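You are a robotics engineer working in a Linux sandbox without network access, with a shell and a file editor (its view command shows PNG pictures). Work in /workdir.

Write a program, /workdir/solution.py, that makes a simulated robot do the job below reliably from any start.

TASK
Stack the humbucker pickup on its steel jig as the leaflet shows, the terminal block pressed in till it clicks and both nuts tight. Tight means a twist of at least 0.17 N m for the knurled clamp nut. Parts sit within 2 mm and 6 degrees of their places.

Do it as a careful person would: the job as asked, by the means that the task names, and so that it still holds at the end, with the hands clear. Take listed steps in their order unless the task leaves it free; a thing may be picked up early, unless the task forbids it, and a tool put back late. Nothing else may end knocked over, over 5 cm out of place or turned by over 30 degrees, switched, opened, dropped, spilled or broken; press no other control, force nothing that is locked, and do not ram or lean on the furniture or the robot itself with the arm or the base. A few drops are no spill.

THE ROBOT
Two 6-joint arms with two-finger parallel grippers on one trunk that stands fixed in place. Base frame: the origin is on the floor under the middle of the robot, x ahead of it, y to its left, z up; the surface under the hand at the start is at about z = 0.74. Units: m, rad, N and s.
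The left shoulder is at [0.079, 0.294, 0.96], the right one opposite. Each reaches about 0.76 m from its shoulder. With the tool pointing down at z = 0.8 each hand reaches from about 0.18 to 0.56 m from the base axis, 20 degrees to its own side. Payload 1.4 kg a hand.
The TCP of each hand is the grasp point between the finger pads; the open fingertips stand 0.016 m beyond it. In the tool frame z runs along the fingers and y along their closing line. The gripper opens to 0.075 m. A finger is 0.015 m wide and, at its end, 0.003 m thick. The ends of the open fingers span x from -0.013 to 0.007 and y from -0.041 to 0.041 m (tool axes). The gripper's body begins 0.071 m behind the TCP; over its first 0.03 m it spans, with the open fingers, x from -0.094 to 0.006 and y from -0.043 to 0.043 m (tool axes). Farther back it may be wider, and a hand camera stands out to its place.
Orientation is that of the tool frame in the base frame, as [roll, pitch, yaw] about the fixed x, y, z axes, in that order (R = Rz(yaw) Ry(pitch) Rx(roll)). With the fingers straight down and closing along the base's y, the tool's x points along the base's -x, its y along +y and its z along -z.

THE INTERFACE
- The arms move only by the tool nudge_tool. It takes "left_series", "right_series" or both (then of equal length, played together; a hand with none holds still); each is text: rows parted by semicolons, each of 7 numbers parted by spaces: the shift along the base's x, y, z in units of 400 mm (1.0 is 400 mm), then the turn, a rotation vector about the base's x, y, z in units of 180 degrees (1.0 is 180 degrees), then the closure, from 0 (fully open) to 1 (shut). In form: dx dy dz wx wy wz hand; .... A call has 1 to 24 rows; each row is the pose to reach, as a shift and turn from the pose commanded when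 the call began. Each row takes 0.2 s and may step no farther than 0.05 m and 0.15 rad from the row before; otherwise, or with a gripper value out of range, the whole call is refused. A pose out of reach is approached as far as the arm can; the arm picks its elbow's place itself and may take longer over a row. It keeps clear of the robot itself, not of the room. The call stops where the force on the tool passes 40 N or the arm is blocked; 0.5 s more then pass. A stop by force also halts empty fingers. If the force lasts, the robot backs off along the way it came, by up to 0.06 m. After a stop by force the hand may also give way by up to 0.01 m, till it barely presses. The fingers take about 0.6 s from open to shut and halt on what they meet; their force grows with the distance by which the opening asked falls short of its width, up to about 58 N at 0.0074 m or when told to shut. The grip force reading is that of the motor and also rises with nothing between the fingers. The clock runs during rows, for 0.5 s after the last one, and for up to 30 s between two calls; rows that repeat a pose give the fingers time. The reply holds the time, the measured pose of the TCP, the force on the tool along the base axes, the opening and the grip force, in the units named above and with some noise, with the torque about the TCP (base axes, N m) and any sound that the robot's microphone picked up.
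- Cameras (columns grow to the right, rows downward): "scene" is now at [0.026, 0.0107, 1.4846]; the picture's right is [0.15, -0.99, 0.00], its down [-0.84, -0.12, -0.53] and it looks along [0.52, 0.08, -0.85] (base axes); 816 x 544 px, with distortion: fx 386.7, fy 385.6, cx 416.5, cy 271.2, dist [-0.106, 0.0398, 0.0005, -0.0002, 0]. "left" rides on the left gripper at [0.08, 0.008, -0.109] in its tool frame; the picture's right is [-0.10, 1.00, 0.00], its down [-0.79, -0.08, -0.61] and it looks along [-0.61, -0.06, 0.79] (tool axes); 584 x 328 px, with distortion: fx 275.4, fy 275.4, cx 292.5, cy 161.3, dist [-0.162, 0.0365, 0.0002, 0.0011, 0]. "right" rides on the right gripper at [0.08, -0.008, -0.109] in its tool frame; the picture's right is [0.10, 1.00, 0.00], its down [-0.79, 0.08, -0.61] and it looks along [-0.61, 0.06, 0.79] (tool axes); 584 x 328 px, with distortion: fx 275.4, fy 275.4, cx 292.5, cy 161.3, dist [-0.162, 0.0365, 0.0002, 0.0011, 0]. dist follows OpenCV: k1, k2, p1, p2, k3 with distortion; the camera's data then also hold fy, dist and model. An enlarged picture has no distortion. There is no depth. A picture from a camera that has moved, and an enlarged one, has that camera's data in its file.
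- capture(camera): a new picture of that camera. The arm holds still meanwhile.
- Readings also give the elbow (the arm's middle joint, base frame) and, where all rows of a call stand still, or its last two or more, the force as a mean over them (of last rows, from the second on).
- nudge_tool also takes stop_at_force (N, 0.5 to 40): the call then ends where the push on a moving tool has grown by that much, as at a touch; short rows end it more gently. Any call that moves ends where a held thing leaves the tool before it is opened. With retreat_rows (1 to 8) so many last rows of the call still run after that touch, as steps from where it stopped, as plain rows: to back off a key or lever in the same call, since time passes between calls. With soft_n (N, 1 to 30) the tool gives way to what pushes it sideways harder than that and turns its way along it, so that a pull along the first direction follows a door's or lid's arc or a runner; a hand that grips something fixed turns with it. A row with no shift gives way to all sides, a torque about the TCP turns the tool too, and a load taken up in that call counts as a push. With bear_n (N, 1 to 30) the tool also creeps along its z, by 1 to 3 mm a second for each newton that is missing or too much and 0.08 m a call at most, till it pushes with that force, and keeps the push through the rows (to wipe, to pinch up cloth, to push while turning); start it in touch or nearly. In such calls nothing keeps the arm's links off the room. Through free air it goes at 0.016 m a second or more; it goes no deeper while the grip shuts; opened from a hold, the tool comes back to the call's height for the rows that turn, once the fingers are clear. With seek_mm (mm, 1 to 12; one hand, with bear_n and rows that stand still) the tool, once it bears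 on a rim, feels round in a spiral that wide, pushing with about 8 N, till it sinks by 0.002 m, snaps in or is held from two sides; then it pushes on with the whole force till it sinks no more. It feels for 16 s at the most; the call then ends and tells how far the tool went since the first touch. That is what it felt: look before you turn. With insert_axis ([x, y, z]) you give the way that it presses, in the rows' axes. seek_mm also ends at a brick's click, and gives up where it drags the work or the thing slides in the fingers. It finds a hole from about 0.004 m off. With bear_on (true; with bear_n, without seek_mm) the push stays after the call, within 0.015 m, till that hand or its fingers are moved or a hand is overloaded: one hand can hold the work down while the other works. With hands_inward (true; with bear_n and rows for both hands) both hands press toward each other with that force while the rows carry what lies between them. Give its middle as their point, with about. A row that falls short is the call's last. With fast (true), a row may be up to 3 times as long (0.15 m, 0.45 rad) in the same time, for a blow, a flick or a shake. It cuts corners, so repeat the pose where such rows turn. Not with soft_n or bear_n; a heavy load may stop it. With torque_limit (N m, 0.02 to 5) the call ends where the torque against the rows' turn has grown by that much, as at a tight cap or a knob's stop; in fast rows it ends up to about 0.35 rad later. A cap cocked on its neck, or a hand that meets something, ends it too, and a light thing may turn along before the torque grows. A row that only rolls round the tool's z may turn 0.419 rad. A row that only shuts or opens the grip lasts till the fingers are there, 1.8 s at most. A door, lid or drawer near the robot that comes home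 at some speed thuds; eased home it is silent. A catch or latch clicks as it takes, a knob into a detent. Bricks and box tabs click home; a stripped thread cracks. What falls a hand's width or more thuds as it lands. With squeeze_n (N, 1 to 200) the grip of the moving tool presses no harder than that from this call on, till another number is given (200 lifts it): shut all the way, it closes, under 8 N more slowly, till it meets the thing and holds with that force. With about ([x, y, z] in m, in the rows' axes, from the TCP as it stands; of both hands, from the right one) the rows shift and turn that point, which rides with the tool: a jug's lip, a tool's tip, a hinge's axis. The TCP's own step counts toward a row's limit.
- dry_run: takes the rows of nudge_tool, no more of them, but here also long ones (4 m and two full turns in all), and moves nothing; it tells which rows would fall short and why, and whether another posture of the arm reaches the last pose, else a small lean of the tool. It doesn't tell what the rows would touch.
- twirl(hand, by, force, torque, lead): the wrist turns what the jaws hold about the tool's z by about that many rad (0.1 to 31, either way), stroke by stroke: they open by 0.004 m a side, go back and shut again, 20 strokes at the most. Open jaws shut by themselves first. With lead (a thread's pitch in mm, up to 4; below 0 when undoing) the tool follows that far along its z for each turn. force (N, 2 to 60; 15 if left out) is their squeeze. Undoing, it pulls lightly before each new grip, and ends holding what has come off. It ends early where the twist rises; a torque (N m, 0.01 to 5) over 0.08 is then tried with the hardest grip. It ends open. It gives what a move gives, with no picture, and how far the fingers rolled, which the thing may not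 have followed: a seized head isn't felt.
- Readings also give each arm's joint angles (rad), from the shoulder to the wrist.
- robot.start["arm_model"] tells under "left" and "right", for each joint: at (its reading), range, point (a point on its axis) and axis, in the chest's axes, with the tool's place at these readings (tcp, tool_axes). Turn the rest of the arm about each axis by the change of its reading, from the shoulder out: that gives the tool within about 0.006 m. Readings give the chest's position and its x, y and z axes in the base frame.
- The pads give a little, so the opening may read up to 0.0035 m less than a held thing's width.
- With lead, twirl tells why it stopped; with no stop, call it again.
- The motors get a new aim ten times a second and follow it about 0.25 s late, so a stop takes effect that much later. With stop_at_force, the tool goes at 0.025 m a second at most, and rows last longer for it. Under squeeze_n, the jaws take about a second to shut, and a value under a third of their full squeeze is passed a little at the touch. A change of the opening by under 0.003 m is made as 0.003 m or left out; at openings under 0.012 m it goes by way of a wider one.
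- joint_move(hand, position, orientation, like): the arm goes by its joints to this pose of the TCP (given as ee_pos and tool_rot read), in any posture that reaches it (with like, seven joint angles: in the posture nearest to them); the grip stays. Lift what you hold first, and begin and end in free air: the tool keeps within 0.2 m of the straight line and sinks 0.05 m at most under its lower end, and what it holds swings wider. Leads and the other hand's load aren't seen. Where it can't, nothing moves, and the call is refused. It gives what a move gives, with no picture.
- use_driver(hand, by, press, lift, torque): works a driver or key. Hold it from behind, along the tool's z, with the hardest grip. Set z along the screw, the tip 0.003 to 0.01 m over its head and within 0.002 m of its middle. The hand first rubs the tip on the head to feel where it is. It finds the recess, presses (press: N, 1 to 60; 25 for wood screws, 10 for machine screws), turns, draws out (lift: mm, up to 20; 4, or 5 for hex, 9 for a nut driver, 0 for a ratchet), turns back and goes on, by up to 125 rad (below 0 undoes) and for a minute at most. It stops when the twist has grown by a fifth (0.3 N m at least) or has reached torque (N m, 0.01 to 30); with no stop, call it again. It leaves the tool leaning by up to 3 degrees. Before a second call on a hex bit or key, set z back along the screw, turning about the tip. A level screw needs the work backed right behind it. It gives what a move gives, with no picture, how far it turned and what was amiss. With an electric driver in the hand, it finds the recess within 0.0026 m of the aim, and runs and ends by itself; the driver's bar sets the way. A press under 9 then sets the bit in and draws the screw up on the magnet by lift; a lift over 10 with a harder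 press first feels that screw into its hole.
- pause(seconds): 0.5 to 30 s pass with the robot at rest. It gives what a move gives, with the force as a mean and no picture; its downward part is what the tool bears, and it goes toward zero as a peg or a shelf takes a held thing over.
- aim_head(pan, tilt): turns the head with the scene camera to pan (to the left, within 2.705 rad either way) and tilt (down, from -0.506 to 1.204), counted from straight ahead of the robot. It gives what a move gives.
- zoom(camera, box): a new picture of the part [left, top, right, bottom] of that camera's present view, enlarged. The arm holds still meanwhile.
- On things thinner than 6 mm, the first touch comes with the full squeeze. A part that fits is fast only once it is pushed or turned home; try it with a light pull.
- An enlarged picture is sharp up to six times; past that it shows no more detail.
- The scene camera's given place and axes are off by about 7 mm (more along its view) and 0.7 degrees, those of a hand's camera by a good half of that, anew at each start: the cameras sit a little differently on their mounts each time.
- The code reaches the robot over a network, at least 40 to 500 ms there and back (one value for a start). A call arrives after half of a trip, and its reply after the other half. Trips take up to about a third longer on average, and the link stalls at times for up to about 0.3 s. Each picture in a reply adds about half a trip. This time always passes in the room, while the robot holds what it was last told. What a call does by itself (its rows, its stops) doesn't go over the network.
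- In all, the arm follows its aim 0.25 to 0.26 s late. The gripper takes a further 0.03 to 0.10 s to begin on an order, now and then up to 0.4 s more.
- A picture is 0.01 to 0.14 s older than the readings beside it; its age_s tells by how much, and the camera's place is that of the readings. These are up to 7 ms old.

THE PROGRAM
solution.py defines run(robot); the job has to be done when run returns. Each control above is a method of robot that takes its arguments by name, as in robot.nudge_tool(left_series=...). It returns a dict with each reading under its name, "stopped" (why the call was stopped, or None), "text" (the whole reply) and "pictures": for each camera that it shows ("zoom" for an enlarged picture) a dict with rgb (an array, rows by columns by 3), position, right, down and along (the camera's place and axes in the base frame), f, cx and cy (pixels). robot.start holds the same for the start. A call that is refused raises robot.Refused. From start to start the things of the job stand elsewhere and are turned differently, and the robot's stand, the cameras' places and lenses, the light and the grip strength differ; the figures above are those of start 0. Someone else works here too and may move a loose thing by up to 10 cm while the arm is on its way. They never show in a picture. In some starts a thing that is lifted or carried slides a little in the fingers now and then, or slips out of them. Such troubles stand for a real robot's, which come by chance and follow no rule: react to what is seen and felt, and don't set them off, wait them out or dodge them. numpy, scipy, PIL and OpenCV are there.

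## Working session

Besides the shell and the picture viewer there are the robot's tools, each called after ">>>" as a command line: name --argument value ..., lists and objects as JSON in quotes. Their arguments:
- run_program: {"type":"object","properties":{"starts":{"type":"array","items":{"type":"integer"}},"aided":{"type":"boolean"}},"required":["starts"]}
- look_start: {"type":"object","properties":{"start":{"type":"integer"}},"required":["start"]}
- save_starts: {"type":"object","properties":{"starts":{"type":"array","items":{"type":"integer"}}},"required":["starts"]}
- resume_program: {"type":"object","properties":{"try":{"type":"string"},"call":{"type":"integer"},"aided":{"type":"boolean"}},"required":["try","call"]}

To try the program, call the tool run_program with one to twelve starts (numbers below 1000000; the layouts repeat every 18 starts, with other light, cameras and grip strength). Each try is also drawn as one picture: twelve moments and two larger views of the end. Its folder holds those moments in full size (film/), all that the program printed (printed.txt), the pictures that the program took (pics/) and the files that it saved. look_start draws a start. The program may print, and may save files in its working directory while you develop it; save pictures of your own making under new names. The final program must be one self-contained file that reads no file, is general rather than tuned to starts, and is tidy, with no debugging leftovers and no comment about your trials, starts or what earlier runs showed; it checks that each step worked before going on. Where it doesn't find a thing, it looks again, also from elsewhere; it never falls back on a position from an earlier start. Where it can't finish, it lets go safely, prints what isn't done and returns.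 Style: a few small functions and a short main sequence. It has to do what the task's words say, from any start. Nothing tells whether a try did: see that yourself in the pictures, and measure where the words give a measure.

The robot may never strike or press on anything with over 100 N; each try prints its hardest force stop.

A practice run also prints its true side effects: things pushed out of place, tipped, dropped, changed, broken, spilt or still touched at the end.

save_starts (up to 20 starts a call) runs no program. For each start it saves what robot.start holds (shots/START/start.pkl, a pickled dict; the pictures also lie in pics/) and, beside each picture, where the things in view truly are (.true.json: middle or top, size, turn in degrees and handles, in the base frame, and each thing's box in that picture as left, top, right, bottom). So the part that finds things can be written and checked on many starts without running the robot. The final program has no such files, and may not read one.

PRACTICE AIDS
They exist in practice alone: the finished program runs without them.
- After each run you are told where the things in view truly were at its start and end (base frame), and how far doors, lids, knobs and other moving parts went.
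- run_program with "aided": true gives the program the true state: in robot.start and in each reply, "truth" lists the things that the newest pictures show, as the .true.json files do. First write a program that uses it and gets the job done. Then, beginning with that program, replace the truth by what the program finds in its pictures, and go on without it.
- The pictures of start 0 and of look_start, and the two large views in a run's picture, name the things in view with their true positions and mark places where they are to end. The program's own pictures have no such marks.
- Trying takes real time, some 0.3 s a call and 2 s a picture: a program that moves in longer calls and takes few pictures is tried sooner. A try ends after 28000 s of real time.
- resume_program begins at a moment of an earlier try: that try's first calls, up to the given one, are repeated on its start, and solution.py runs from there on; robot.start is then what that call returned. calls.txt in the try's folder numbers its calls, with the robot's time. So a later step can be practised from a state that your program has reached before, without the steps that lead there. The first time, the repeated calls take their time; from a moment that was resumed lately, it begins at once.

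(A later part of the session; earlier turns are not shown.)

>>> run_program --starts '[20,21,22,30]'

```text
start 20: the program crashed; ended at 2393 s after 923 calls; force stops 0; side effects: bp sleeve0 is still touched; picture: runs/024_start20/film.png
truly, at the start (base frame, m): potting jig middle [0.435, 0.023, 0.775], turned 179.0 degrees; pickup base plate middle [0.426, 0.27, 0.768], turned -90.0 degrees; pickup coil middle [0.618, 0.302, 0.759], turned 112.0 degrees; pole piece middle [0.424, 0.145, 0.762], turned 72.0 degrees; pole piece middle [0.465, 0.108, 0.762], turned -110.0 degrees; pole piece middle [0.473, -0.252, 0.762], turned 134.0 degrees; pole piece middle [0.51, -0.258, 0.762], turned 114.0 degrees; pickup coil middle [0.513, 0.327, 0.759], turned -57.0 degrees; pole piece middle [0.387, -0.12, 0.751], turned 81.0 degrees; pole piece middle [0.628, -0.187, 0.762], turned -100.0 degrees; pole piece middle [0.494, -0.11, 0.762], turned 64.0 degrees; pole piece middle [0.405, -0.276, 0.751], turned 77.0 degrees; pickup cover middle [0.555, -0.16, 0.761], turned -93.0 degrees; clamp sleeve middle [0.607, 0.048, 0.761], turned -125.0 degrees; clamp sleeve middle [0.633, -0.149, 0.761], turned 128.0 degrees; knurled clamp nut middle [0.632, 0.125, 0.757], turned 102.0 degrees
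truly, at the end (base frame, m): potting jig middle [0.434, 0.021, 0.775], turned 180.0 degrees; pickup base plate middle [0.435, 0.011, 0.772], turned 0.0 degrees; pickup coil middle [0.434, 0.008, 0.775], turned 180.0 degrees; pole piece middle [0.405, 0.008, 0.778], turned -93.0 degrees; pole piece middle [0.424, 0.007, 0.778], turned -144.0 degrees; pole piece middle [0.443, 0.007, 0.778], turned 170.0 degrees; pole piece middle [0.462, 0.008, 0.779], turned 145.0 degrees; pickup coil middle [0.434, 0.033, 0.775], turned 0.0 degrees; pole piece middle [0.424, 0.033, 0.778], turned 118.0 degrees; pole piece middle [0.462, 0.033, 0.779], turned -66.0 degrees; pole piece middle [0.443, 0.033, 0.778], turned 82.0 degrees; pole piece middle [0.406, 0.033, 0.778], turned -43.0 degrees; pickup cover middle [0.435, 0.02, 0.776], turned 180.0 degrees; clamp sleeve middle [0.367, 0.021, 0.799], turned 113.0 degrees; clamp sleeve middle [0.369, 0.021, 0.778], turned 158.0 degrees; knurled clamp nut middle [0.633, 0.124, 0.757], turned 102.0 degrees
 to be seen in its place t904
405 stack 0.86 t917
405 survey nu0.92 nu0.90 sl0.18 t917
405 14 sleeve  at [610.6 64.2 761.0] left cost 6 tilt 35 skew 0 rest False t917
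482 TROUBLE sleeve: it doesn't go in t1140
498 stack 0.81 t1170
498 survey nu0.92 nu0.90 sl0.74 t1170
498 14 sleeve  at [309.6 120.3 750.0] left cost 2 tilt 5 skew 0 rest False t1170
570 TROUBLE sleeve: it doesn't go in t1395
585 stack 0.80 t1420
585 survey nu0.93 nu0.90 sl0.74 sl0.23 t1420
585 14 sleeve  at [307.7 115.8 750.0] left cost 3 tilt 10 skew 0 rest False t1420
656 TROUBLE sleeve: it doesn't go in t1644
670 stack 0.82 t1666
670 survey nu0.93 nu0.90 sl0.71 t1666
670 14 sleeve  at [306.9 115.6 750.0] left cost 3 tilt 10 skew 0 rest False t1666
741 TROUBLE sleeve: it doesn't go in t1887
756 stack 0.82 t1912
756 survey nu0.93 nu0.90 sl0.72 t1912
756 14 sleeve  at [304.4 117.1 750.0] left cost 3 tilt 15 skew 0 rest False t1912
834 TROUBLE sleeve: it doesn't go in t2156
850 stack 0.79 t2186
850 survey nu0.92 nu0.90 sl0.75 t2186
850 14 sleeve  at [308.7 118.2 750.0] right cost 3 tilt 10 skew 0 rest False t2186
923 TROUBLE sleeve: it doesn't go in t2393
Traceback (most recent call last):
  File "solution.py", line 1635, in insist
    work()
    ~~~~^^
  File "solution.py", line 1579, in place
    elif self.fit_in(arm, self.taken, step):
         ~~~~~~~~~~~^^^^^^^^^^^^^^^^^^^^^^^
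  File "solution.py", line 1588, in fit_in
    engage(arm, others, self.goal(step), press_home if part.kind == "block" else lower)
    ~~~~~~^^^^^^^^^^^^^^^^^^^^^^^^^^^^^^^^^^^^^^^^^^^^^^^^^^^^^^^^^^^^^^^^^^^^^^^^^^^^^
  File "solution.py", line 1323, in engage
    raise Trouble("it doesn't go in")
<run_path>.Trouble: it doesn't go in

During handling of the above exception, another exception occurred:

Traceback (most recent call last):
  File "solution.py", line 1657, in run
    if not bench.insist(kind, bench.place) or kind == "nut" and not bench.insist("tighten", bench.screw_down):
           ~~~~~~~~~~~~^^^^^^^^^^^^^^^^^^^
  File "solution.py", line 1637, in insist
    say(f"TROUBLE {name}: {trouble}", 1); self.count = getattr(self, "count", 0) + 1; assert self.count < 7   #D
                                                                                             ^^^^^^^^^^^^^^
AssertionError

start 21: the program crashed; ended at 1208 s after 511 calls; force stops 0; side effects: none; picture: runs/024_start21/film.png
truly, at the start (base frame, m): potting jig middle [0.475, 0.05, 0.776], turned -90.0 degrees; pickup base plate middle [0.426, 0.27, 0.768], turned -90.0 degrees; pickup coil middle [0.622, 0.304, 0.759], turned -74.0 degrees; pole piece middle [0.381, -0.097, 0.745], turned 90.0 degrees; pole piece middle [0.382, -0.134, 0.745], turned 90.0 degrees; pole piece middle [0.382, -0.21, 0.745], turned -91.0 degrees; pole piece middle [0.502, -0.172, 0.762], turned -13.0 degrees; pickup coil middle [0.529, 0.271, 0.759], turned 91.0 degrees; pole piece middle [0.388, -0.034, 0.751], turned -46.0 degrees; pole piece middle [0.467, -0.145, 0.763], turned 39.0 degrees; pole piece middle [0.569, -0.263, 0.762], turned -109.0 degrees; pole piece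 middle [0.463, -0.077, 0.762], turned -72.0 degrees; pickup cover middle [0.555, -0.16, 0.761], turned -93.0 degrees; clamp sleeve middle [0.626, -0.01, 0.761], turned -32.0 degrees; clamp sleeve middle [0.635, 0.158, 0.761], turned -119.0 degrees; knurled clamp nut middle [0.555, 0.01, 0.757], turned 34.0 degrees
truly, at the end (base frame, m): potting jig middle [0.475, 0.05, 0.776], turned -90.0 degrees; pickup base plate middle [0.465, 0.05, 0.773], turned -90.0 degrees; pickup coil middle [0.461, 0.05, 0.776], turned -90.0 degrees; pole piece middle [0.461, 0.059, 0.779], turned 126.0 degrees; pole piece middle [0.461, 0.04, 0.779], turned -108.0 degrees; pole piece middle [0.461, 0.021, 0.779], turned 142.0 degrees; pole piece middle [0.461, 0.078, 0.779], turned 16.0 degrees; pickup coil middle [0.487, 0.05, 0.776], turned 90.0 degrees; pole piece middle [0.487, 0.078, 0.779], turned -47.0 degrees; pole piece middle [0.346, 0.059, 0.745], turned 3.0 degrees; pole piece middle [0.487, 0.04, 0.779], turned -118.0 degrees; pole piece middle [0.487, 0.059, 0.779], turned -82.0 degrees; pickup cover middle [0.555, -0.16, 0.761], turned -93.0 degrees; clamp sleeve middle [0.626, -0.01, 0.761], turned -32.0 degrees; clamp sleeve middle [0.635, 0.158, 0.761], turned -119.0 degrees; knurled clamp nut middle [0.555, 0.01, 0.757], turned 34.0 degrees
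.23 t965
408 TROUBLE pole: it is not where it was t985
419 stack 0.72 t995
419 survey co0.94 nu0.91 nu0.90 sl0.74 sl0.74 pos0.63 pos0.26 t995
422 TROUBLE pole: the hand's camera doesn't show what it should t1012
433 stack 0.73 t1022
433 survey co0.93 nu0.91 nu0.89 sl0.78 sl0.73 pos0.64 pos0.30 t1022
436 TROUBLE pole: it is not where it was t1040
447 stack 0.73 t1054
447 survey co0.93 nu0.91 nu0.89 sl0.76 sl0.74 pos0.64 pos0.28 t1054
450 TROUBLE pole: it is not where it was t1070
461 stack 0.73 t1080
461 survey co0.93 nu0.90 nu0.89 sl0.75 sl0.73 pos0.63 t1080
482  placed 0.72 tint 1.00 off [0.1 0.0 0.0][-0.6 -1.5 0.0]
494 survey co0.93 nu0.90 nu0.89 sl0.75 sl0.73 pos0.24 t1153
494 12 pole steel at [477.6 -147.9 762.2] right cost 17 tilt -32 skew 0 rest [352.2 51.4 740.0] t1153
511   ! stopped in row 3 (right hand): the held thing left the tool; the commanded pose is now the measured one 
511 TROUBLE pole: stopped in row 3 (right hand): the held thing left the tool; the commanded pose is now the measured one t1208
Traceback (most recent call last):
  File "solution.py", line 1635, in insist
    work()
    ~~~~^^
  File "solution.py", line 1576, in place
    self.taken.T = put_by(arm, without(self.world, self.taken), rest)
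                   ~~~~~~^^^^^^^^^^^^^^^^^^^^^^^^^^^^^^^^^^^^^^^^^^^^
  File "solution.py", line 1253, in put_by
    arm.play(arm.shaken(arm.pressing(T, 1.5), 6, 0.008))
    ~~~~~~~~^^^^^^^^^^^^^^^^^^^^^^^^^^^^^^^^^^^^^^^^^^^^
  File "solution.py", line 496, in play
    raise Trouble(self.reply["stopped"] or "the arm doesn't reach there")
<run_path>.Trouble: stopped in row 3 (right hand): the held thing left the tool; the commanded pose is now the measured one

During handling of the above exception, another exception occurred:

Traceback (most recent call last):
  File "solution.py", line 1657, in run
    if not bench.insist(kind, bench.place) or kind == "nut" and not bench.insist("tighten", bench.screw_down):
           ~~~~~~~~~~~~^^^^^^^^^^^^^^^^^^^
  File "solution.py", line 1637, in insist
    say(f"TROUBLE {name}: {trouble}", 1); self.count = getattr(self, "count", 0) + 1; assert self.count < 7   #D
                                                                                             ^^^^^^^^^^^^^^
AssertionError

start 22: the program ran to its end; ended at 2288 s after 1009 calls; force stops 0; side effects: none; picture: runs/024_start22/film.png
truly, at the start (base frame, m): potting jig middle [0.515, 0.068, 0.776], turned 90.0 degrees; pickup base plate middle [0.476, 0.27, 0.768], turned -90.0 degrees; pickup coil middle [0.652, 0.339, 0.759], turned 171.0 degrees; pole piece middle [0.538, 0.178, 0.762], turned 90.0 degrees; pole piece middle [0.447, 0.059, 0.762], turned 12.0 degrees; pole piece middle [0.679, -0.207, 0.762], turned 35.0 degrees; pole piece middle [0.44, -0.237, 0.751], turned 86.0 degrees; pickup coil middle [0.575, 0.29, 0.759], turned -93.0 degrees; pole piece middle [0.436, -0.086, 0.751], turned 137.0 degrees; pole piece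 middle [0.433, -0.217, 0.745], turned -86.0 degrees; pole piece middle [0.54, -0.166, 0.762], turned 38.0 degrees; pole piece middle [0.519, -0.267, 0.762], turned 95.0 degrees; pickup cover middle [0.605, -0.16, 0.761], turned -93.0 degrees; clamp sleeve middle [0.68, 0.06, 0.761], turned -171.0 degrees; clamp sleeve middle [0.666, -0.028, 0.761], turned 9.0 degrees; knurled clamp nut middle [0.684, 0.014, 0.757], turned 176.0 degrees
truly, at the end (base frame, m): potting jig middle [0.519, 0.068, 0.776], turned 86.0 degrees; pickup base plate middle [0.509, 0.069, 0.773], turned -94.0 degrees; pickup coil middle [0.505, 0.069, 0.776], turned 86.0 degrees; pole piece middle [0.505, 0.078, 0.779], turned 55.0 degrees; pole piece middle [0.507, 0.097, 0.779], turned -125.0 degrees; pole piece middle [0.502, 0.04, 0.779], turned 73.0 degrees; pickup coil middle [0.531, 0.067, 0.776], turned 86.0 degrees; pole piece middle [0.533, 0.095, 0.779], turned 124.0 degrees; pole piece middle [0.528, 0.038, 0.779], turned 47.0 degrees; pole piece middle [0.53, 0.057, 0.779], turned 47.0 degrees; pickup cover middle [0.518, 0.067, 0.778], turned -95.0 degrees; clamp sleeve middle [0.514, 0.003, 0.781], turned -176.0 degrees; clamp sleeve middle [0.523, 0.136, 0.781], turned 52.0 degrees; knurled clamp nut middle [0.514, 0.002, 0.797], turned -177.0 degrees; knurled clamp nut middle [0.523, 0.134, 0.797], turned -44.0 degrees; terminal block middle [0.477, 0.072, 0.779], turned 86.0 degrees
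ilt 50 skew 0 rest [390.8 -57.4 740.0] t967
451  placed 0.96 tint 0.94 off [-0.1 -0.1 -0.1][-0.7 -0.4 0.0]
451 16 nut  at [656.0 110.9 756.9] left cost 8 tilt 40 skew 0 rest False t1075
473  placed 0.91 tint 0.93 off [0.2 0.3 -0.5][-0.3 -0.0 0.0]
564   ! stopped in row 19 (left hand): the torque grew by the amount asked; the commanded pose is now the measured one 
564  stroke 12 of 25 h 1.03 w 24.1 22.7 turned -130 pad [1.5 -3.7 8.6] M [0.0, 0.05, 0.02] [-0.08, 0.04, -0.05] F [1.7, -0.9, 2.1]
631   ! stopped in row 4 (left hand): the held thing left the tool; the commanded pose is now the measured one 
631 TROUBLE tighten: stopped in row 4 (left hand): the held thing left the tool; the commanded pose is now the measured one t1477
642 stack 0.77 t1491
642 survey nu0.89 t1491
663   ! stopped in row 21 (left hand): the held thing left the tool; the commanded pose is now the measured one 
663 TROUBLE tighten: stopped in row 21 (left hand): the held thing left the tool; the commanded pose is now the measured one t1560
674 stack 0.76 t1573
674 survey nu0.88 t1573
681   ! stopped in row 20 (left hand): the held thing left the tool; the commanded pose is now the measured one 
681 TROUBLE tighten: stopped in row 20 (left hand): the held thing left the tool; the commanded pose is now the measured one t1601
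692 stack 0.74 t1615
692 survey nu0.89 t1615
706   ! stopped in row 7 (left hand): the torque grew by the amount asked; the commanded pose is now the measured one 
706  stroke 1 of 25 h 0.34 w 24.3 23.6 turned -34 pad [1.5 1.4 9.3] M [-0.01, -0.08, 0.02] [-0.06, -0.06, 0.02] F [-1.9, 1.4, -0.3]
783  twist 21 19 19 13 4 -1 -5 -11 -19 -11 0 24 35 44 44 50 52 50 46 44 42 37 31 31 23 23 11 2 1 -6 -14 -20 -9 2 27 37 52 52 52 53 47 41 34 32 31 21 23 10 4 -4 -7 -10 -15 -5 8 34 46 53 54 53 48 48 37 31 31 21 20 14 -1 -1 -6 -9
787 17 nut  at [681.2 15.3 756.9] right cost 23 tilt 52 skew 0 rest [390.7 -57.3 740.0] t1778
807 17 nut  at [389.9 -57.0 745.9] right cost 3 tilt 22 skew 0 rest False t1834
832  placed 0.91 tint 1.00 off [-0.0 0.2 -0.2][-0.2 -0.3 0.0]
939   ! stopped in row 16 (right hand): the torque grew by the amount asked; the commanded pose is now the measured one 
939  stroke 16 of 19 h 0.96 w 23.2 22.9 turned -105 pad [-1.6 0.8 9.3] M [-0.03, 0.06, -0.02] [-0.03, 0.05, -0.01] F [1.8, 2.1, 1.4]
1000  twist -3 0 -8 -5 -1 11 9 13 14 18 19 20 18 21 20 25 26 28 23 26 28 34 30 33 35 41 41 42 47 48 50 56 48 41 37 35 34 25 22 24 13 3 2 1 -1 -6 -2 10 20 34 36 45 41 40

start 30: the program crashed; ended at 1511 s after 679 calls; force stops 0; side effects: none; picture: runs/024_start30/film.png
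truly, at the start (base frame, m): potting jig middle [0.402, 0.234, 0.774], turned -45.0 degrees; pickup base plate middle [0.426, 0.47, 0.768], turned -90.0 degrees; pickup coil middle [0.607, 0.597, 0.752], turned 173.0 degrees; pole piece middle [0.615, 0.016, 0.762], turned -128.0 degrees; pole piece middle [0.388, -0.029, 0.751], turned 24.0 degrees; pole piece middle [0.502, 0.074, 0.762], turned 57.0 degrees; pole piece middle [0.49, 0.008, 0.762], turned 40.0 degrees; pickup coil middle [0.546, 0.483, 0.759], turned -130.0 degrees; pole piece middle [0.409, -0.076, 0.751], turned -122.0 degrees; pole piece middle [0.483, -0.069, 0.762], turned -71.0 degrees; pole piece middle [0.508, -0.079, 0.751], turned 165.0 degrees; pole piece middle [0.388, 0.009, 0.751], turned 92.0 degrees; pickup cover middle [0.555, 0.04, 0.761], turned -93.0 degrees; clamp sleeve middle [0.548, 0.343, 0.761], turned 124.0 degrees; clamp sleeve middle [0.612, 0.056, 0.761], turned -158.0 degrees; knurled clamp nut middle [0.63, 0.253, 0.757], turned 146.0 degrees
truly, at the end (base frame, m): potting jig middle [0.397, 0.233, 0.774], turned -46.0 degrees; pickup base plate middle [0.391, 0.227, 0.771], turned -46.0 degrees; pickup coil middle [0.607, 0.597, 0.752], turned 173.0 degrees; pole piece middle [0.617, 0.016, 0.762], turned -128.0 degrees; pole piece middle [0.388, -0.029, 0.751], turned 24.0 degrees; pole piece middle [0.504, 0.074, 0.762], turned 57.0 degrees; pole piece middle [0.492, 0.008, 0.762], turned 40.0 degrees; pickup coil middle [0.548, 0.483, 0.759], turned -130.0 degrees; pole piece middle [0.409, -0.076, 0.751], turned -122.0 degrees; pole piece middle [0.485, -0.069, 0.762], turned -71.0 degrees; pole piece middle [0.508, -0.079, 0.751], turned 165.0 degrees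; pole piece middle [0.388, 0.009, 0.751], turned 92.0 degrees; pickup cover middle [0.557, 0.04, 0.761], turned -93.0 degrees; clamp sleeve middle [0.55, 0.343, 0.761], turned 124.0 degrees; clamp sleeve middle [0.614, 0.056, 0.761], turned -158.0 degrees; knurled clamp nut middle [0.632, 0.253, 0.757], turned 146.0 degrees
t [306.4 142.7 745.0] t234
205 TROUBLE block: it doesn't go in t472
222 stack 0.54 t505
222 survey co0.97 cob0.72 coc0.64 bl0.65 nu0.90 nu0.88 sl0.88 sl0.84 pob0.77 pob0.74 pob0.57 pos0.57 pos0.55 pos0.53 pos0.53 pob0.51 t505
317 TROUBLE block: it doesn't go in t706
334 stack 0.58 t739
334 survey co0.97 cob0.74 coc0.62 bl0.63 nu0.90 nu0.87 sl0.86 sl0.84 pob0.78 pob0.75 pob0.59 pos0.56 pos0.56 pos0.56 pos0.53 pob0.51 t739
450 TROUBLE block: it doesn't go in t978
467 stack 0.56 t1011
467 survey co0.97 cob0.73 coc0.61 bl0.68 nu0.90 nu0.87 sl0.86 sl0.83 pob0.78 pob0.77 pob0.58 pos0.55 pos0.55 pos0.54 pos0.52 pob0.43 t1011
495 TROUBLE block: the fingers don't get round it t1081
507 stack 0.58 t1096
507 survey co0.97 cob0.73 coc0.61 bl0.67 nu0.91 nu0.88 sl0.85 sl0.85 pob0.77 pob0.75 pob0.57 pos0.56 pos0.55 pos0.51 pos0.50 pob0.48 t1096
537 TROUBLE block: the jig is not where it was t1174
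554 stack 0.59 t1212
554 survey co0.97 cob0.72 coc0.60 bl0.65 nu0.89 nu0.87 sl0.84 sl0.84 pob0.77 pob0.75 pob0.59 pos0.55 pos0.54 pos0.53 pos0.50 pob0.48 t1212
634 TROUBLE block: it doesn't go in t1402
651 stack 0.57 t1438
651 survey co0.97 cob0.74 coc0.64 bl0.67 nu0.90 nu0.87 sl0.84 sl0.81 pob0.78 pob0.75 pob0.58 pos0.57 pos0.54 pos0.53 pob0.52 pos0.51 t1438
679 TROUBLE block: the fingers don't get round it t1511
Traceback (most recent call last):
  File "solution.py", line 1635, in insist
    work()
    ~~~~^^
  File "solution.py", line 1573, in place
    pick(arm, self.world, self.taken, T, grip, skew)
    ~~~~^^^^^^^^^^^^^^^^^^^^^^^^^^^^^^^^^^^^^^^^^^^^
  File "solution.py", line 1164, in pick
    raise Trouble("the fingers don't get round it")
<run_path>.Trouble: the fingers don't get round it

During handling of the above exception, another exception occurred:

Traceback (most recent call last):
  File "solution.py", line 1657, in run
    if not bench.insist(kind, bench.place) or kind == "nut" and not bench.insist("tighten", bench.screw_down):
           ~~~~~~~~~~~~^^^^^^^^^^^^^^^^^^^
  File "solution.py", line 1637, in insist
    say(f"TROUBLE {name}: {trouble}", 1); self.count = getattr(self, "count", 0) + 1; assert self.count < 7   #D
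                                                                                             ^^^^^^^^^^^^^^
AssertionError
```

```bash
cd /workdir
cd runs; awk '$1>=560 && $1<=790' 024_start22/said.txt | grep -v " nut 0" | cut -c1-150 | head -100
```

```text
564   ! stopped in row 19 (left hand): the torque grew by the amount asked; the commanded pose is now the measured one 
564  stroke 12 of 25 h 1.03 w 24.1 22.7 turned -130 pad [1.5 -3.7 8.6] M [0.0, 0.05, 0.02] [-0.08, 0.04, -0.05] F [1.7, -0.9, 2.1]
570  twist read -1.7 M [-0.09, -0.12, 0.11] F [0.7, -0.1, 2.8] w 22.3 
571  twist read -4.0 M [-0.03, -0.04, 0.1] F [2.2, 0.2, 2.5] w 22.2 
572  twist read -6.3 M [-0.13, -0.09, 0.1] F [1.2, -1.4, 3.1] w 22.2 
573  twist read -8.5 M [-0.12, -0.06, 0.1] F [-1.6, 0.4, 4.0] w 22.2 
574  twist read -10.6 M [-0.08, -0.1, 0.13] F [0.6, -0.1, 1.4] w 22.2 
575  twist read -13.2 M [-0.04, -0.06, 0.19] F [0.7, -1.5, 0.9] w 22.2 
576  twist read -15.5 M [-0.01, -0.05, 0.17] F [-0.1, 0.7, 1.5] w 22.2 
577  twist read -17.8 M [-0.11, -0.06, 0.18] F [-0.4, 0.1, 3.9] w 22.2 
578  twist read -20.1 M [-0.17, -0.06, 0.2] F [-0.3, 0.1, 4.0] w 22.2 
579  twist read -22.4 M [-0.04, 0.02, 0.17] F [0.3, -0.7, 3.1] w 22.2 
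580  twist read -24.8 M [0.0, -0.02, 0.2] F [0.8, -0.6, 2.2] w 22.2 
581  twist read -27.0 M [-0.1, -0.04, 0.21] F [1.0, 0.3, 4.6] w 22.2 
582  twist read -29.3 M [-0.06, -0.02, 0.23] F [1.0, -0.7, 1.9] w 22.2 
583  twist read -31.4 M [-0.14, -0.04, 0.19] F [0.4, -0.9, 2.8] w 22.2 
584  twist read -34.0 M [-0.14, 0.0, 0.21] F [1.1, -1.2, 3.7] w 22.2 
585  twist read -36.2 M [-0.01, -0.01, 0.28] F [1.0, -1.2, 1.7] w 22.2 
586  twist read -38.7 M [-0.06, 0.02, 0.27] F [2.5, -0.4, 3.3] w 22.2 
587  twist read -41.0 M [-0.07, 0.01, 0.25] F [2.0, -0.5, 1.4] w 22.2 
588  twist read -43.3 M [-0.09, 0.05, 0.26] F [1.3, -0.9, 2.8] w 22.2 
589  twist read -45.7 M [-0.05, 0.02, 0.25] F [1.5, -1.0, -0.4] w 22.2 
590  twist read -48.1 M [-0.08, 0.06, 0.26] F [0.3, -1.2, -0.6] w 22.2 
591  twist read -50.4 M [-0.02, 0.08, 0.29] F [5.3, -2.4, 2.6] w 22.2 
592  twist read -52.8 M [-0.06, 0.05, 0.25] F [0.9, -1.0, -1.1] w 22.2 
593  twist read -55.2 M [-0.09, 0.08, 0.3] F [0.6, 0.3, 1.1] w 22.2 
594  twist read -57.5 M [-0.11, 0.03, 0.29] F [-1.1, 0.8, 0.8] w 22.2 
595  twist read -59.9 M [0.03, 0.01, 0.29] F [1.2, -1.5, -0.3] w 22.1 
596  twist read -62.3 M [-0.08, 0.08, 0.25] F [0.4, -0.6, 5.0] w 22.1 
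597  twist read -64.5 M [0.0, 0.03, 0.29] F [1.6, -0.9, 0.4] w 22.1 
598  twist read -67.0 M [-0.02, -0.04, 0.33] F [-0.4, -0.3, 0.7] w 22.1 
599  twist read -69.2 M [-0.13, 0.1, 0.28] F [0.9, -0.3, 6.5] w 22.1 
600  twist read -71.5 M [0.04, 0.02, 0.25] F [-0.2, -1.0, 0.7] w 22.1 
601  twist read -74.0 M [0.11, 0.02, 0.32] F [3.0, -1.5, -0.4] w 22.2 
602  twist read -76.3 M [0.14, -0.07, 0.31] F [-0.1, -1.3, -0.4] w 22.2 
603  twist read -78.7 M [-0.1, 0.06, 0.28] F [-0.7, 0.0, 4.3] w 22.2 
604  twist read -81.2 M [-0.07, 0.08, 0.27] F [-0.1, 0.0, 8.0] w 22.2 
605  twist read -83.5 M [0.16, -0.09, 0.28] F [0.5, -0.3, 0.9] w 22.2 
606  twist read -85.8 M [-0.06, -0.02, 0.33] F [0.4, -0.2, 0.7] w 22.2 
607  twist read -88.0 M [-0.09, 0.12, 0.29] F [-0.2, -0.4, 8.5] w 22.2 
608  twist read -90.6 M [0.13, -0.1, 0.37] F [0.6, -2.0, -2.9] w 22.2 
609  twist read -92.8 M [-0.06, 0.12, 0.24] F [-1.1, -0.5, 8.6] w 22.3 
610  twist read -95.5 M [0.12, -0.13, 0.35] F [1.0, -1.6, -1.7] w 22.3 
611  twist read -97.8 M [0.14, -0.14, 0.35] F [0.9, -1.6, -2.2] w 22.3 
612  twist read -100.1 M [0.02, 0.0, 0.29] F [-0.5, -0.2, 9.2] w 22.3 
613  twist read -102.5 M [0.08, -0.1, 0.31] F [0.0, -0.8, -0.3] w 22.3 
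614  twist read -105.1 M [-0.05, 0.01, 0.36] F [-0.1, 0.5, 2.0] w 22.3 
615  twist read -107.4 M [-0.03, -0.07, 0.37] F [0.5, -0.6, -0.1] w 22.3 
616  twist read -109.9 M [-0.01, -0.03, 0.24] F [-1.7, 0.1, 1.8] w 22.4 
617  twist read -111.9 M [0.09, -0.05, 0.34] F [-0.5, -1.5, -0.2] w 22.4 
618  twist read -114.5 M [0.0, -0.03, 0.28] F [0.5, -0.7, 9.0] w 22.3 
619  twist read -116.8 M [-0.01, -0.07, 0.4] F [2.2, -1.0, -0.1] w 22.3 
620  twist read -119.2 M [0.01, -0.03, 0.32] F [-0.4, -1.2, 9.1] w 22.4 
621  twist read -121.6 M [0.0, 0.06, 0.29] F [0.3, -1.0, 6.0] w 22.4 
622  twist read -124.0 M [-0.03, -0.05, 0.36] F [0.0, -0.2, -4.1] w 22.6 
623  twist read -126.7 M [-0.01, -0.04, 0.33] F [0.7, -0.8, 2.3] w 22.6 
624  twist read -129.1 M [0.04, -0.12, 0.32] F [-6.2, 0.2, 4.8] w 22.6 
625  twist read -131.4 M [0.03, -0.15, 0.35] F [0.5, -1.5, -6.4] w 22.6 
626  twist read -133.8 M [0.0, -0.12, 0.36] F [0.8, -2.1, -10.1] w 22.7 
627  twist read -136.5 M [0.05, -0.02, 0.25] F [0.8, -1.3, 2.8] w 22.7 
628  twist read -138.9 M [-0.01, 0.07, 0.3] F [0.8, -1.3, 6.7] w 22.8 
629  twist read -141.4 M [0.02, -0.12, 0.25] F [0.7, -1.3, 0.4] w 22.7 
630  twist read -143.8 M [0.11, 0.0, 0.31] F [-0.7, -1.8, 11.1] w 22.7 
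631   ! stopped in row 4 (left hand): the held thing left the tool; the commanded pose is now the measured one 
631 TROUBLE tighten: stopped in row 4 (left hand): the held thing left the tool; the commanded pose is now the measured one
631 checkpoint 17 tighten
642 stack 0.77
642 survey nu0.89
649  stroke 0 of 25 h 0.59 w 23.9 23.2 turned -171 pad [1.1 -0.6 10.8] M [0.02, -0.07, 0.07] [-0.02, -0.03, 0.12] F [1.0, -0.1, 2.2]
656  stroke 1 of 25 h 0.28 w 24.0 23.4 turned -171 pad [1.0 0.2 10.8] M [-0.01, -0.07, 0.04] [-0.01, 0.01, 0.1] F [0.0, -0.8, 2.3]
663   ! stopped in row 21 (left hand): the held thing left the tool; the commanded pose is now the measured one 
663 TROUBLE tighten: stopped in row 21 (left hand): the held thing left the tool; the commanded pose is now the measured one
663 checkpoint 17 tighten
674 stack 0.76
674 survey nu0.88
681   ! stopped in row 20 (left hand): the held thing left the tool; the commanded pose is now the measured one 
681 TROUBLE tighten: stopped in row 20 (left hand): the held thing left the tool; the commanded pose is now the measured one
681 checkpoint 17 tighten
692 stack 0.74
692 survey nu0.89
699  stroke 0 of 25 h 0.48 w 24.3 23.8 turned -171 pad [0.9 0.0 9.9] M [-0.03, -0.01, 0.03] [0.01, -0.07, 0.09] F [0.1, 0.9, 1.9]
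706   ! stopped in row 7 (left hand): the torque grew by the amount asked; the commanded pose is now the measured one 
706  stroke 1 of 25 h 0.34 w 24.3 23.6 turned -34 pad [1.5 1.4 9.3] M [-0.01, -0.08, 0.02] [-0.06, -0.06, 0.02] F [-1.9, 1.4, -0.3]
712  twist read -0.6 M [0.0, -0.24, 0.21] F [0.0, 0.2, 1.0] w 23.8 
713  twist read -2.8 M [-0.14, -0.25, 0.19] F [-0.3, 0.7, 0.0] w 23.8 
714  twist read -5.5 M [-0.11, -0.23, 0.19] F [-3.3, 0.6, 6.1] w 23.8 
715  twist read -8.2 M [-0.07, -0.19, 0.13] F [-0.1, -0.2, 5.6] w 23.6 
716  twist read -11.0 M [-0.12, -0.22, 0.04] F [-0.2, -0.7, 5.4] w 23.6 
717  twist read -13.5 M [-0.03, -0.14, -0.01] F [-0.8, -0.6, 0.6] w 23.4 
718  twist read -16.1 M [-0.06, -0.16, -0.05] F [-0.7, 0.7, 0.2] w 23.2 
719  twist read -18.6 M [-0.08, -0.19, -0.11] F [0.0, 0.5, 5.7] w 22.9 
720  twist read -21.7 M [-0.05, -0.22, -0.19] F [-0.4, 0.4, 0.3] w 22.6 
721  twist read -23.8 M [-0.17, -0.23, -0.11] F [-0.5, 0.4, 4.6] w 22.3 
722  twist read -25.2 M [-0.15, -0.21, 0.0] F [-0.2, 0.3, 5.3] w 22.2 
723  twist read -26.5 M [-0.03, -0.16, 0.24] F [-0.3, -0.7, 0.4] w 22.1 
724  twist read -28.1 M [-0.25, -0.18, 0.35] F [-0.1, -0.5, -0.1] w 22.2 
725  twist read -30.1 M [-0.03, -0.12, 0.44] F [-1.1, -0.7, 0.4] w 22.3 
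726  twist read -32.0 M [-0.14, -0.12, 0.44] F [0.6, 0.2, 0.3] w 22.4 
727  twist read -34.4 M [-0.22, -0.13, 0.5] F [-1.9, -0.1, 4.7] w 22.6 
728  twist read -36.5 M [-0.21, -0.07, 0.52] F [-1.7, 0.8, 3.9] w 22.6 
```

```bash
cd /workdir/runs; awk '$1>=930' 024_start22/said.txt | cut -c1-120 | head -75
```

```text
931   nut 0.65 0.84 h 1.31 [0.2 0.3 1.3][-0.4 0.0 0.0] err [-4.2 -3.6 -3.5][-1.7 1.7 -0.5]
933  stroke 15 of 19 h 1.31 w 24.0 22.7 turned -128 pad [-1.2 0.7 7.5] M [0.0, 0.03, -0.03] [0.11, -0.03, 0.05] F [-3.9,
937   nut 0.57 0.80 h 0.96 [0.3 0.3 1.0][-0.4 -0.1 0.0] err [-3.7 -3.9 -4.2][-1.7 1.7 -0.5]
939   ! stopped in row 16 (right hand): the torque grew by the amount asked; the commanded pose is now the measured one 
939  stroke 16 of 19 h 0.96 w 23.2 22.9 turned -105 pad [-1.6 0.8 9.3] M [-0.03, 0.06, -0.02] [-0.03, 0.05, -0.01] F [1.
943   nut 0.64 0.81 h 0.78 [0.3 0.3 0.8][-0.5 -0.0 0.0] err [-3.9 -3.6 -3.6][-1.7 1.7 -0.5]
945   nut 0.63 0.83 h 0.69 [0.2 0.3 0.7][-0.4 -0.1 0.0] err [-3.9 -3.8 -4.1][-1.7 1.7 -0.5]
947  twist read -1.7 M [0.04, -0.09, -0.03] F [1.2, 1.2, 1.5] w 23.4 
948  twist read -4.3 M [0.04, -0.09, 0.0] F [1.5, 1.4, -0.3] w 23.1 
949  twist read -6.7 M [0.01, -0.12, -0.08] F [1.9, 1.5, 0.5] w 22.8 
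950  twist read -9.1 M [0.05, -0.01, -0.05] F [1.8, 0.8, 0.7] w 22.6 
951  twist read -11.1 M [0.12, -0.2, -0.01] F [1.1, 1.0, 0.9] w 22.4 
952  twist read -13.0 M [-0.01, 0.0, 0.11] F [1.3, 0.6, 0.9] w 22.3 
953  twist read -15.3 M [-0.02, 0.05, 0.09] F [1.8, 1.0, 0.8] w 22.3 
954  twist read -17.3 M [0.08, -0.13, 0.13] F [0.7, 0.3, -0.3] w 22.3 
955  twist read -19.6 M [0.03, -0.14, 0.14] F [0.7, -0.4, 0.0] w 22.3 
956  twist read -22.2 M [0.07, -0.04, 0.18] F [3.5, 0.7, -0.9] w 22.3 
957  twist read -24.7 M [0.0, 0.06, 0.19] F [2.4, 1.5, 0.4] w 22.3 
958  twist read -26.3 M [0.06, -0.17, 0.2] F [1.4, -0.1, 0.2] w 22.3 
959  twist read -29.1 M [0.07, -0.14, 0.18] F [0.5, -0.3, 0.3] w 22.3 
960  twist read -31.8 M [0.1, 0.02, 0.21] F [-0.2, -0.2, 0.2] w 22.3 
961  twist read -33.6 M [-0.07, -0.14, 0.2] F [1.6, 0.5, -0.8] w 22.3 
962  twist read -35.7 M [0.08, -0.03, 0.25] F [0.4, 0.3, -0.1] w 22.3 
963  twist read -38.0 M [0.15, -0.08, 0.26] F [-0.2, 0.0, 0.0] w 22.3 
964  twist read -41.0 M [0.07, -0.02, 0.28] F [1.4, 1.2, 0.4] w 22.3 
965  twist read -43.2 M [-0.02, -0.07, 0.23] F [2.2, 0.3, 0.8] w 22.3 
966  twist read -45.2 M [0.02, -0.1, 0.26] F [1.2, 0.7, -0.6] w 22.3 
967  twist read -47.7 M [0.07, 0.01, 0.28] F [0.5, -0.1, -0.4] w 22.4 
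968  twist read -49.8 M [0.01, -0.09, 0.34] F [0.1, -0.7, -0.2] w 22.4 
969  twist read -52.0 M [0.0, -0.06, 0.3] F [-0.1, 0.1, -0.6] w 22.4 
970  twist read -54.3 M [-0.08, -0.04, 0.33] F [1.9, 1.3, 0.8] w 22.4 
971  twist read -56.7 M [-0.01, -0.06, 0.35] F [-1.3, -1.2, -0.9] w 22.4 
972  twist read -59.0 M [-0.09, -0.1, 0.41] F [-2.1, -1.2, -0.4] w 22.4 
973  twist read -61.1 M [-0.1, 0.01, 0.41] F [1.2, 0.5, 0.4] w 22.4 
974  twist read -63.2 M [-0.17, 0.0, 0.42] F [1.4, 0.7, 0.6] w 22.4 
975  twist read -65.5 M [-0.16, -0.08, 0.47] F [-1.3, -0.9, 0.2] w 22.4 
976  twist read -67.7 M [-0.12, -0.01, 0.48] F [-0.4, -0.6, 1.2] w 22.6 
977  twist read -70.2 M [-0.05, 0.02, 0.5] F [0.3, 0.1, -0.4] w 22.6 
978  twist read -72.3 M [0.0, 0.04, 0.56] F [-2.3, -3.6, 0.0] w 22.7 
979  twist read -75.2 M [-0.07, -0.05, 0.48] F [0.2, -1.3, 0.1] w 23.0 
980  twist read -77.5 M [-0.13, 0.0, 0.41] F [-2.5, -2.9, -0.2] w 23.2 
981  twist read -80.2 M [-0.08, 0.01, 0.37] F [-0.1, -1.9, 1.1] w 23.4 
982  twist read -82.8 M [-0.09, -0.02, 0.35] F [-1.5, -0.1, -0.5] w 23.5 
983  twist read -85.4 M [-0.03, 0.01, 0.34] F [-0.9, -1.3, 0.3] w 23.6 
984  twist read -88.3 M [0.02, -0.01, 0.25] F [-1.1, -1.0, 0.4] w 23.6 
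985  twist read -90.5 M [-0.02, -0.03, 0.22] F [-0.9, -0.2, 0.1] w 23.8 
986  twist read -93.3 M [0.08, -0.03, 0.24] F [-0.9, -1.1, -0.3] w 23.8 
987  twist read -95.9 M [-0.09, -0.05, 0.13] F [-0.6, -1.4, 0.0] w 23.6 
988  twist read -98.7 M [-0.1, 0.0, 0.03] F [1.3, 0.6, -0.9] w 23.6 
989  twist read -101.1 M [-0.24, 0.02, 0.02] F [0.1, 1.4, -0.4] w 23.5 
990  twist read -103.9 M [-0.17, -0.01, 0.01] F [-0.3, 0.3, 0.0] w 23.3 
991  twist read -106.7 M [0.06, 0.0, -0.01] F [-0.8, -1.8, -0.4] w 22.9 
992  twist read -108.9 M [-0.11, 0.02, -0.06] F [-0.7, 0.5, -0.2] w 22.7 
993  twist read -111.4 M [-0.12, -0.04, -0.02] F [-0.3, -0.5, -0.1] w 22.4 
994  twist read -113.4 M [-0.06, 0.05, 0.1] F [-0.7, -0.8, 0.4] w 22.2 
995  twist read -114.8 M [-0.19, 0.01, 0.2] F [-1.1, -1.0, 1.3] w 22.1 
996  twist read -116.4 M [-0.1, 0.05, 0.34] F [-0.6, -2.1, -1.0] w 22.2 
997  twist read -118.5 M [-0.17, 0.18, 0.36] F [-0.8, -0.3, 0.2] w 22.4 
998  twist read -120.4 M [-0.12, 0.2, 0.45] F [-0.4, -2.4, 0.4] w 22.6 
999  twist read -123.3 M [-0.07, 0.1, 0.41] F [-0.6, -2.0, -0.4] w 22.7 
1000  twist read -125.6 M [-0.04, 0.15, 0.4] F [-0.5, -1.3, 0.1] w 22.9 
1000  twist -3 0 -8 -5 -1 11 9 13 14 18 19 20 18 21 20 25 26 28 23 26 28 34 30 33 35 41 41 42 47 48 50 56 48 41 37 35 34
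1001  relax -125.0 M [-0.05, 0.01, 0.17]
1003   nut 0.48 0.88 h 0.17 [0.2 -0.2 0.2][0.4 0.5 -0.0] err [-3.6 -4.0 -3.3][-1.7 1.7 -0.5]
1004 checkpoint 18 end
```

```bash
cd /workdir/runs; awk '$1>=362 && $1<=425' 024_start20/said.txt | cut -c1-170; cd ../dev; export OMP_NUM_THREADS=1 OPENBLAS_NUM_THREADS=1; python show.py 024_start20 376-396
```

```text
364   close 0.56 hold 0.62 [0.1 0.0 0.1][-0.1 -0.3 0.0] err [5.9 4.5 -4.8][-3.0 0.0 1.1]
364  stir 3 miss [-3.0 -4.3 -2.4][-0.9 0.3 -0.0]
365  lower to 1.6 miss [-3.0 -3.9 27.2][0.1 -0.4 0.1]
366  lower to 1.6 miss [-1.9 -2.3 27.4][0.4 -0.4 0.0]
367  lower to 1.6 miss [-0.7 -1.8 27.5][0.4 -0.7 0.0]
368  lower to 1.6 miss [0.1 -1.7 27.6][1.0 -1.3 0.1]
371   close 0.62 hold 0.90 [-0.0 0.0 -0.0][0.0 -0.1 0.0] err [5.7 4.0 -5.9][-3.0 0.0 1.1]
371  hover miss [0.1 -0.9 3.6][-0.2 -0.3 0.0]
374   close 0.55 hold 0.67 [0.0 0.0 0.1][0.1 -0.1 0.0] err [6.5 3.8 -4.8][-3.0 0.0 1.1]
374  stir 3 miss [-2.5 -3.1 -1.6][-0.5 0.7 0.2]
375  stir 4 miss [-0.3 -0.0 -6.3][-0.7 0.7 0.1]
376  lower to 1.7 miss [1.7 1.8 14.5][0.3 -0.3 0.0]
377  lower to 1.7 miss [1.7 2.7 7.5][0.4 -0.3 0.0]
378  lower to 1.7 miss [2.3 2.7 4.6][0.4 -0.4 -0.0]
379  lower to 1.7 miss [2.1 2.9 4.5][0.4 -0.4 0.1]
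380  lower to 1.7 miss [2.1 2.7 4.2][0.2 -0.3 0.0]
381  lower to 1.7 miss [1.8 2.8 4.0][0.1 -0.2 0.2]
382  lower to 1.7 miss [2.8 2.2 3.8][0.3 -0.7 0.1]
388  placed 0.30 tint 0.94 off [-0.1 0.1 7.5][-0.4 -1.1 0.0]
391  placed 0.44 tint 0.89 off [-0.2 0.1 8.0][0.2 -1.4 0.0]
395  placed 0.25 tint 0.98 off [0.0 0.0 -0.8][-0.7 -0.6 -0.0]
395 TROUBLE sleeve: it is not to be seen in its place
395 checkpoint 14 sleeve
405 stack 0.86
405 survey nu0.92 nu0.90 sl0.18
405 14 sleeve  at [610.6 64.2 761.0] left cost 6 tilt 35 skew 0 rest False
409  pick 0.80 0.94 tint 1.00  part [-0.0 0.0 0.0][-0.0 -0.0 0.0] err [1.4 19.9 -0.4][-2.2 0.8 3.6] miss [-2.5 2.1 20.7][-0.3 0.2 0.1]
411  pick 0.00 0.96 tint 1.00  part [-0.2 0.1 0.1][0.0 -0.0 0.0] err [1.1 19.6 -0.9][-2.2 0.8 3.6] miss [0.5 -0.5 1.8][0.1 -0.0 0.2]
412  closed 12.3 of 14 force 55.8 moved [0.6 -0.5 1.8][0.1 -0.0 0.2]
416  wide 0.77 0.79 stack [0.0 -0.1 -0.0][0.0 -0.0 -0.2] err [0.8 16.1 -0.2][-1.5 1.5 3.6] miss [-3.1 1.5 47.2][-0.3 0.2 -0.1]
416   hold 0.76 [-0.3 0.0 0.0][-0.0 -0.0 0.0] tries (0.0, 0, 1)
418   close 0.53 hold 1.00 [0.1 0.1 0.0][-0.0 0.1 0.0] err [0.9 16.3 -0.3][-1.5 1.5 3.6]
418  hover miss [0.7 -0.0 5.2][-0.1 -0.1 0.1]
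420  stir 3 miss [-1.3 1.1 -5.3][0.6 0.4 -0.0]
421  lower to 1.0 miss [-0.9 1.7 18.8][-0.1 -0.3 0.1]
422  lower to 1.0 miss [0.0 0.5 18.2][-0.3 -0.5 0.1]
423  lower to 1.0 miss [-0.1 -0.0 18.1][-0.5 -0.4 -0.1]
424  lower to 1.0 miss [0.2 0.1 18.1][-0.9 -0.7 -0.1]
425  lower to 1.0 miss [0.4 0.2 18.2][-0.3 -1.0 0.1]
3
```

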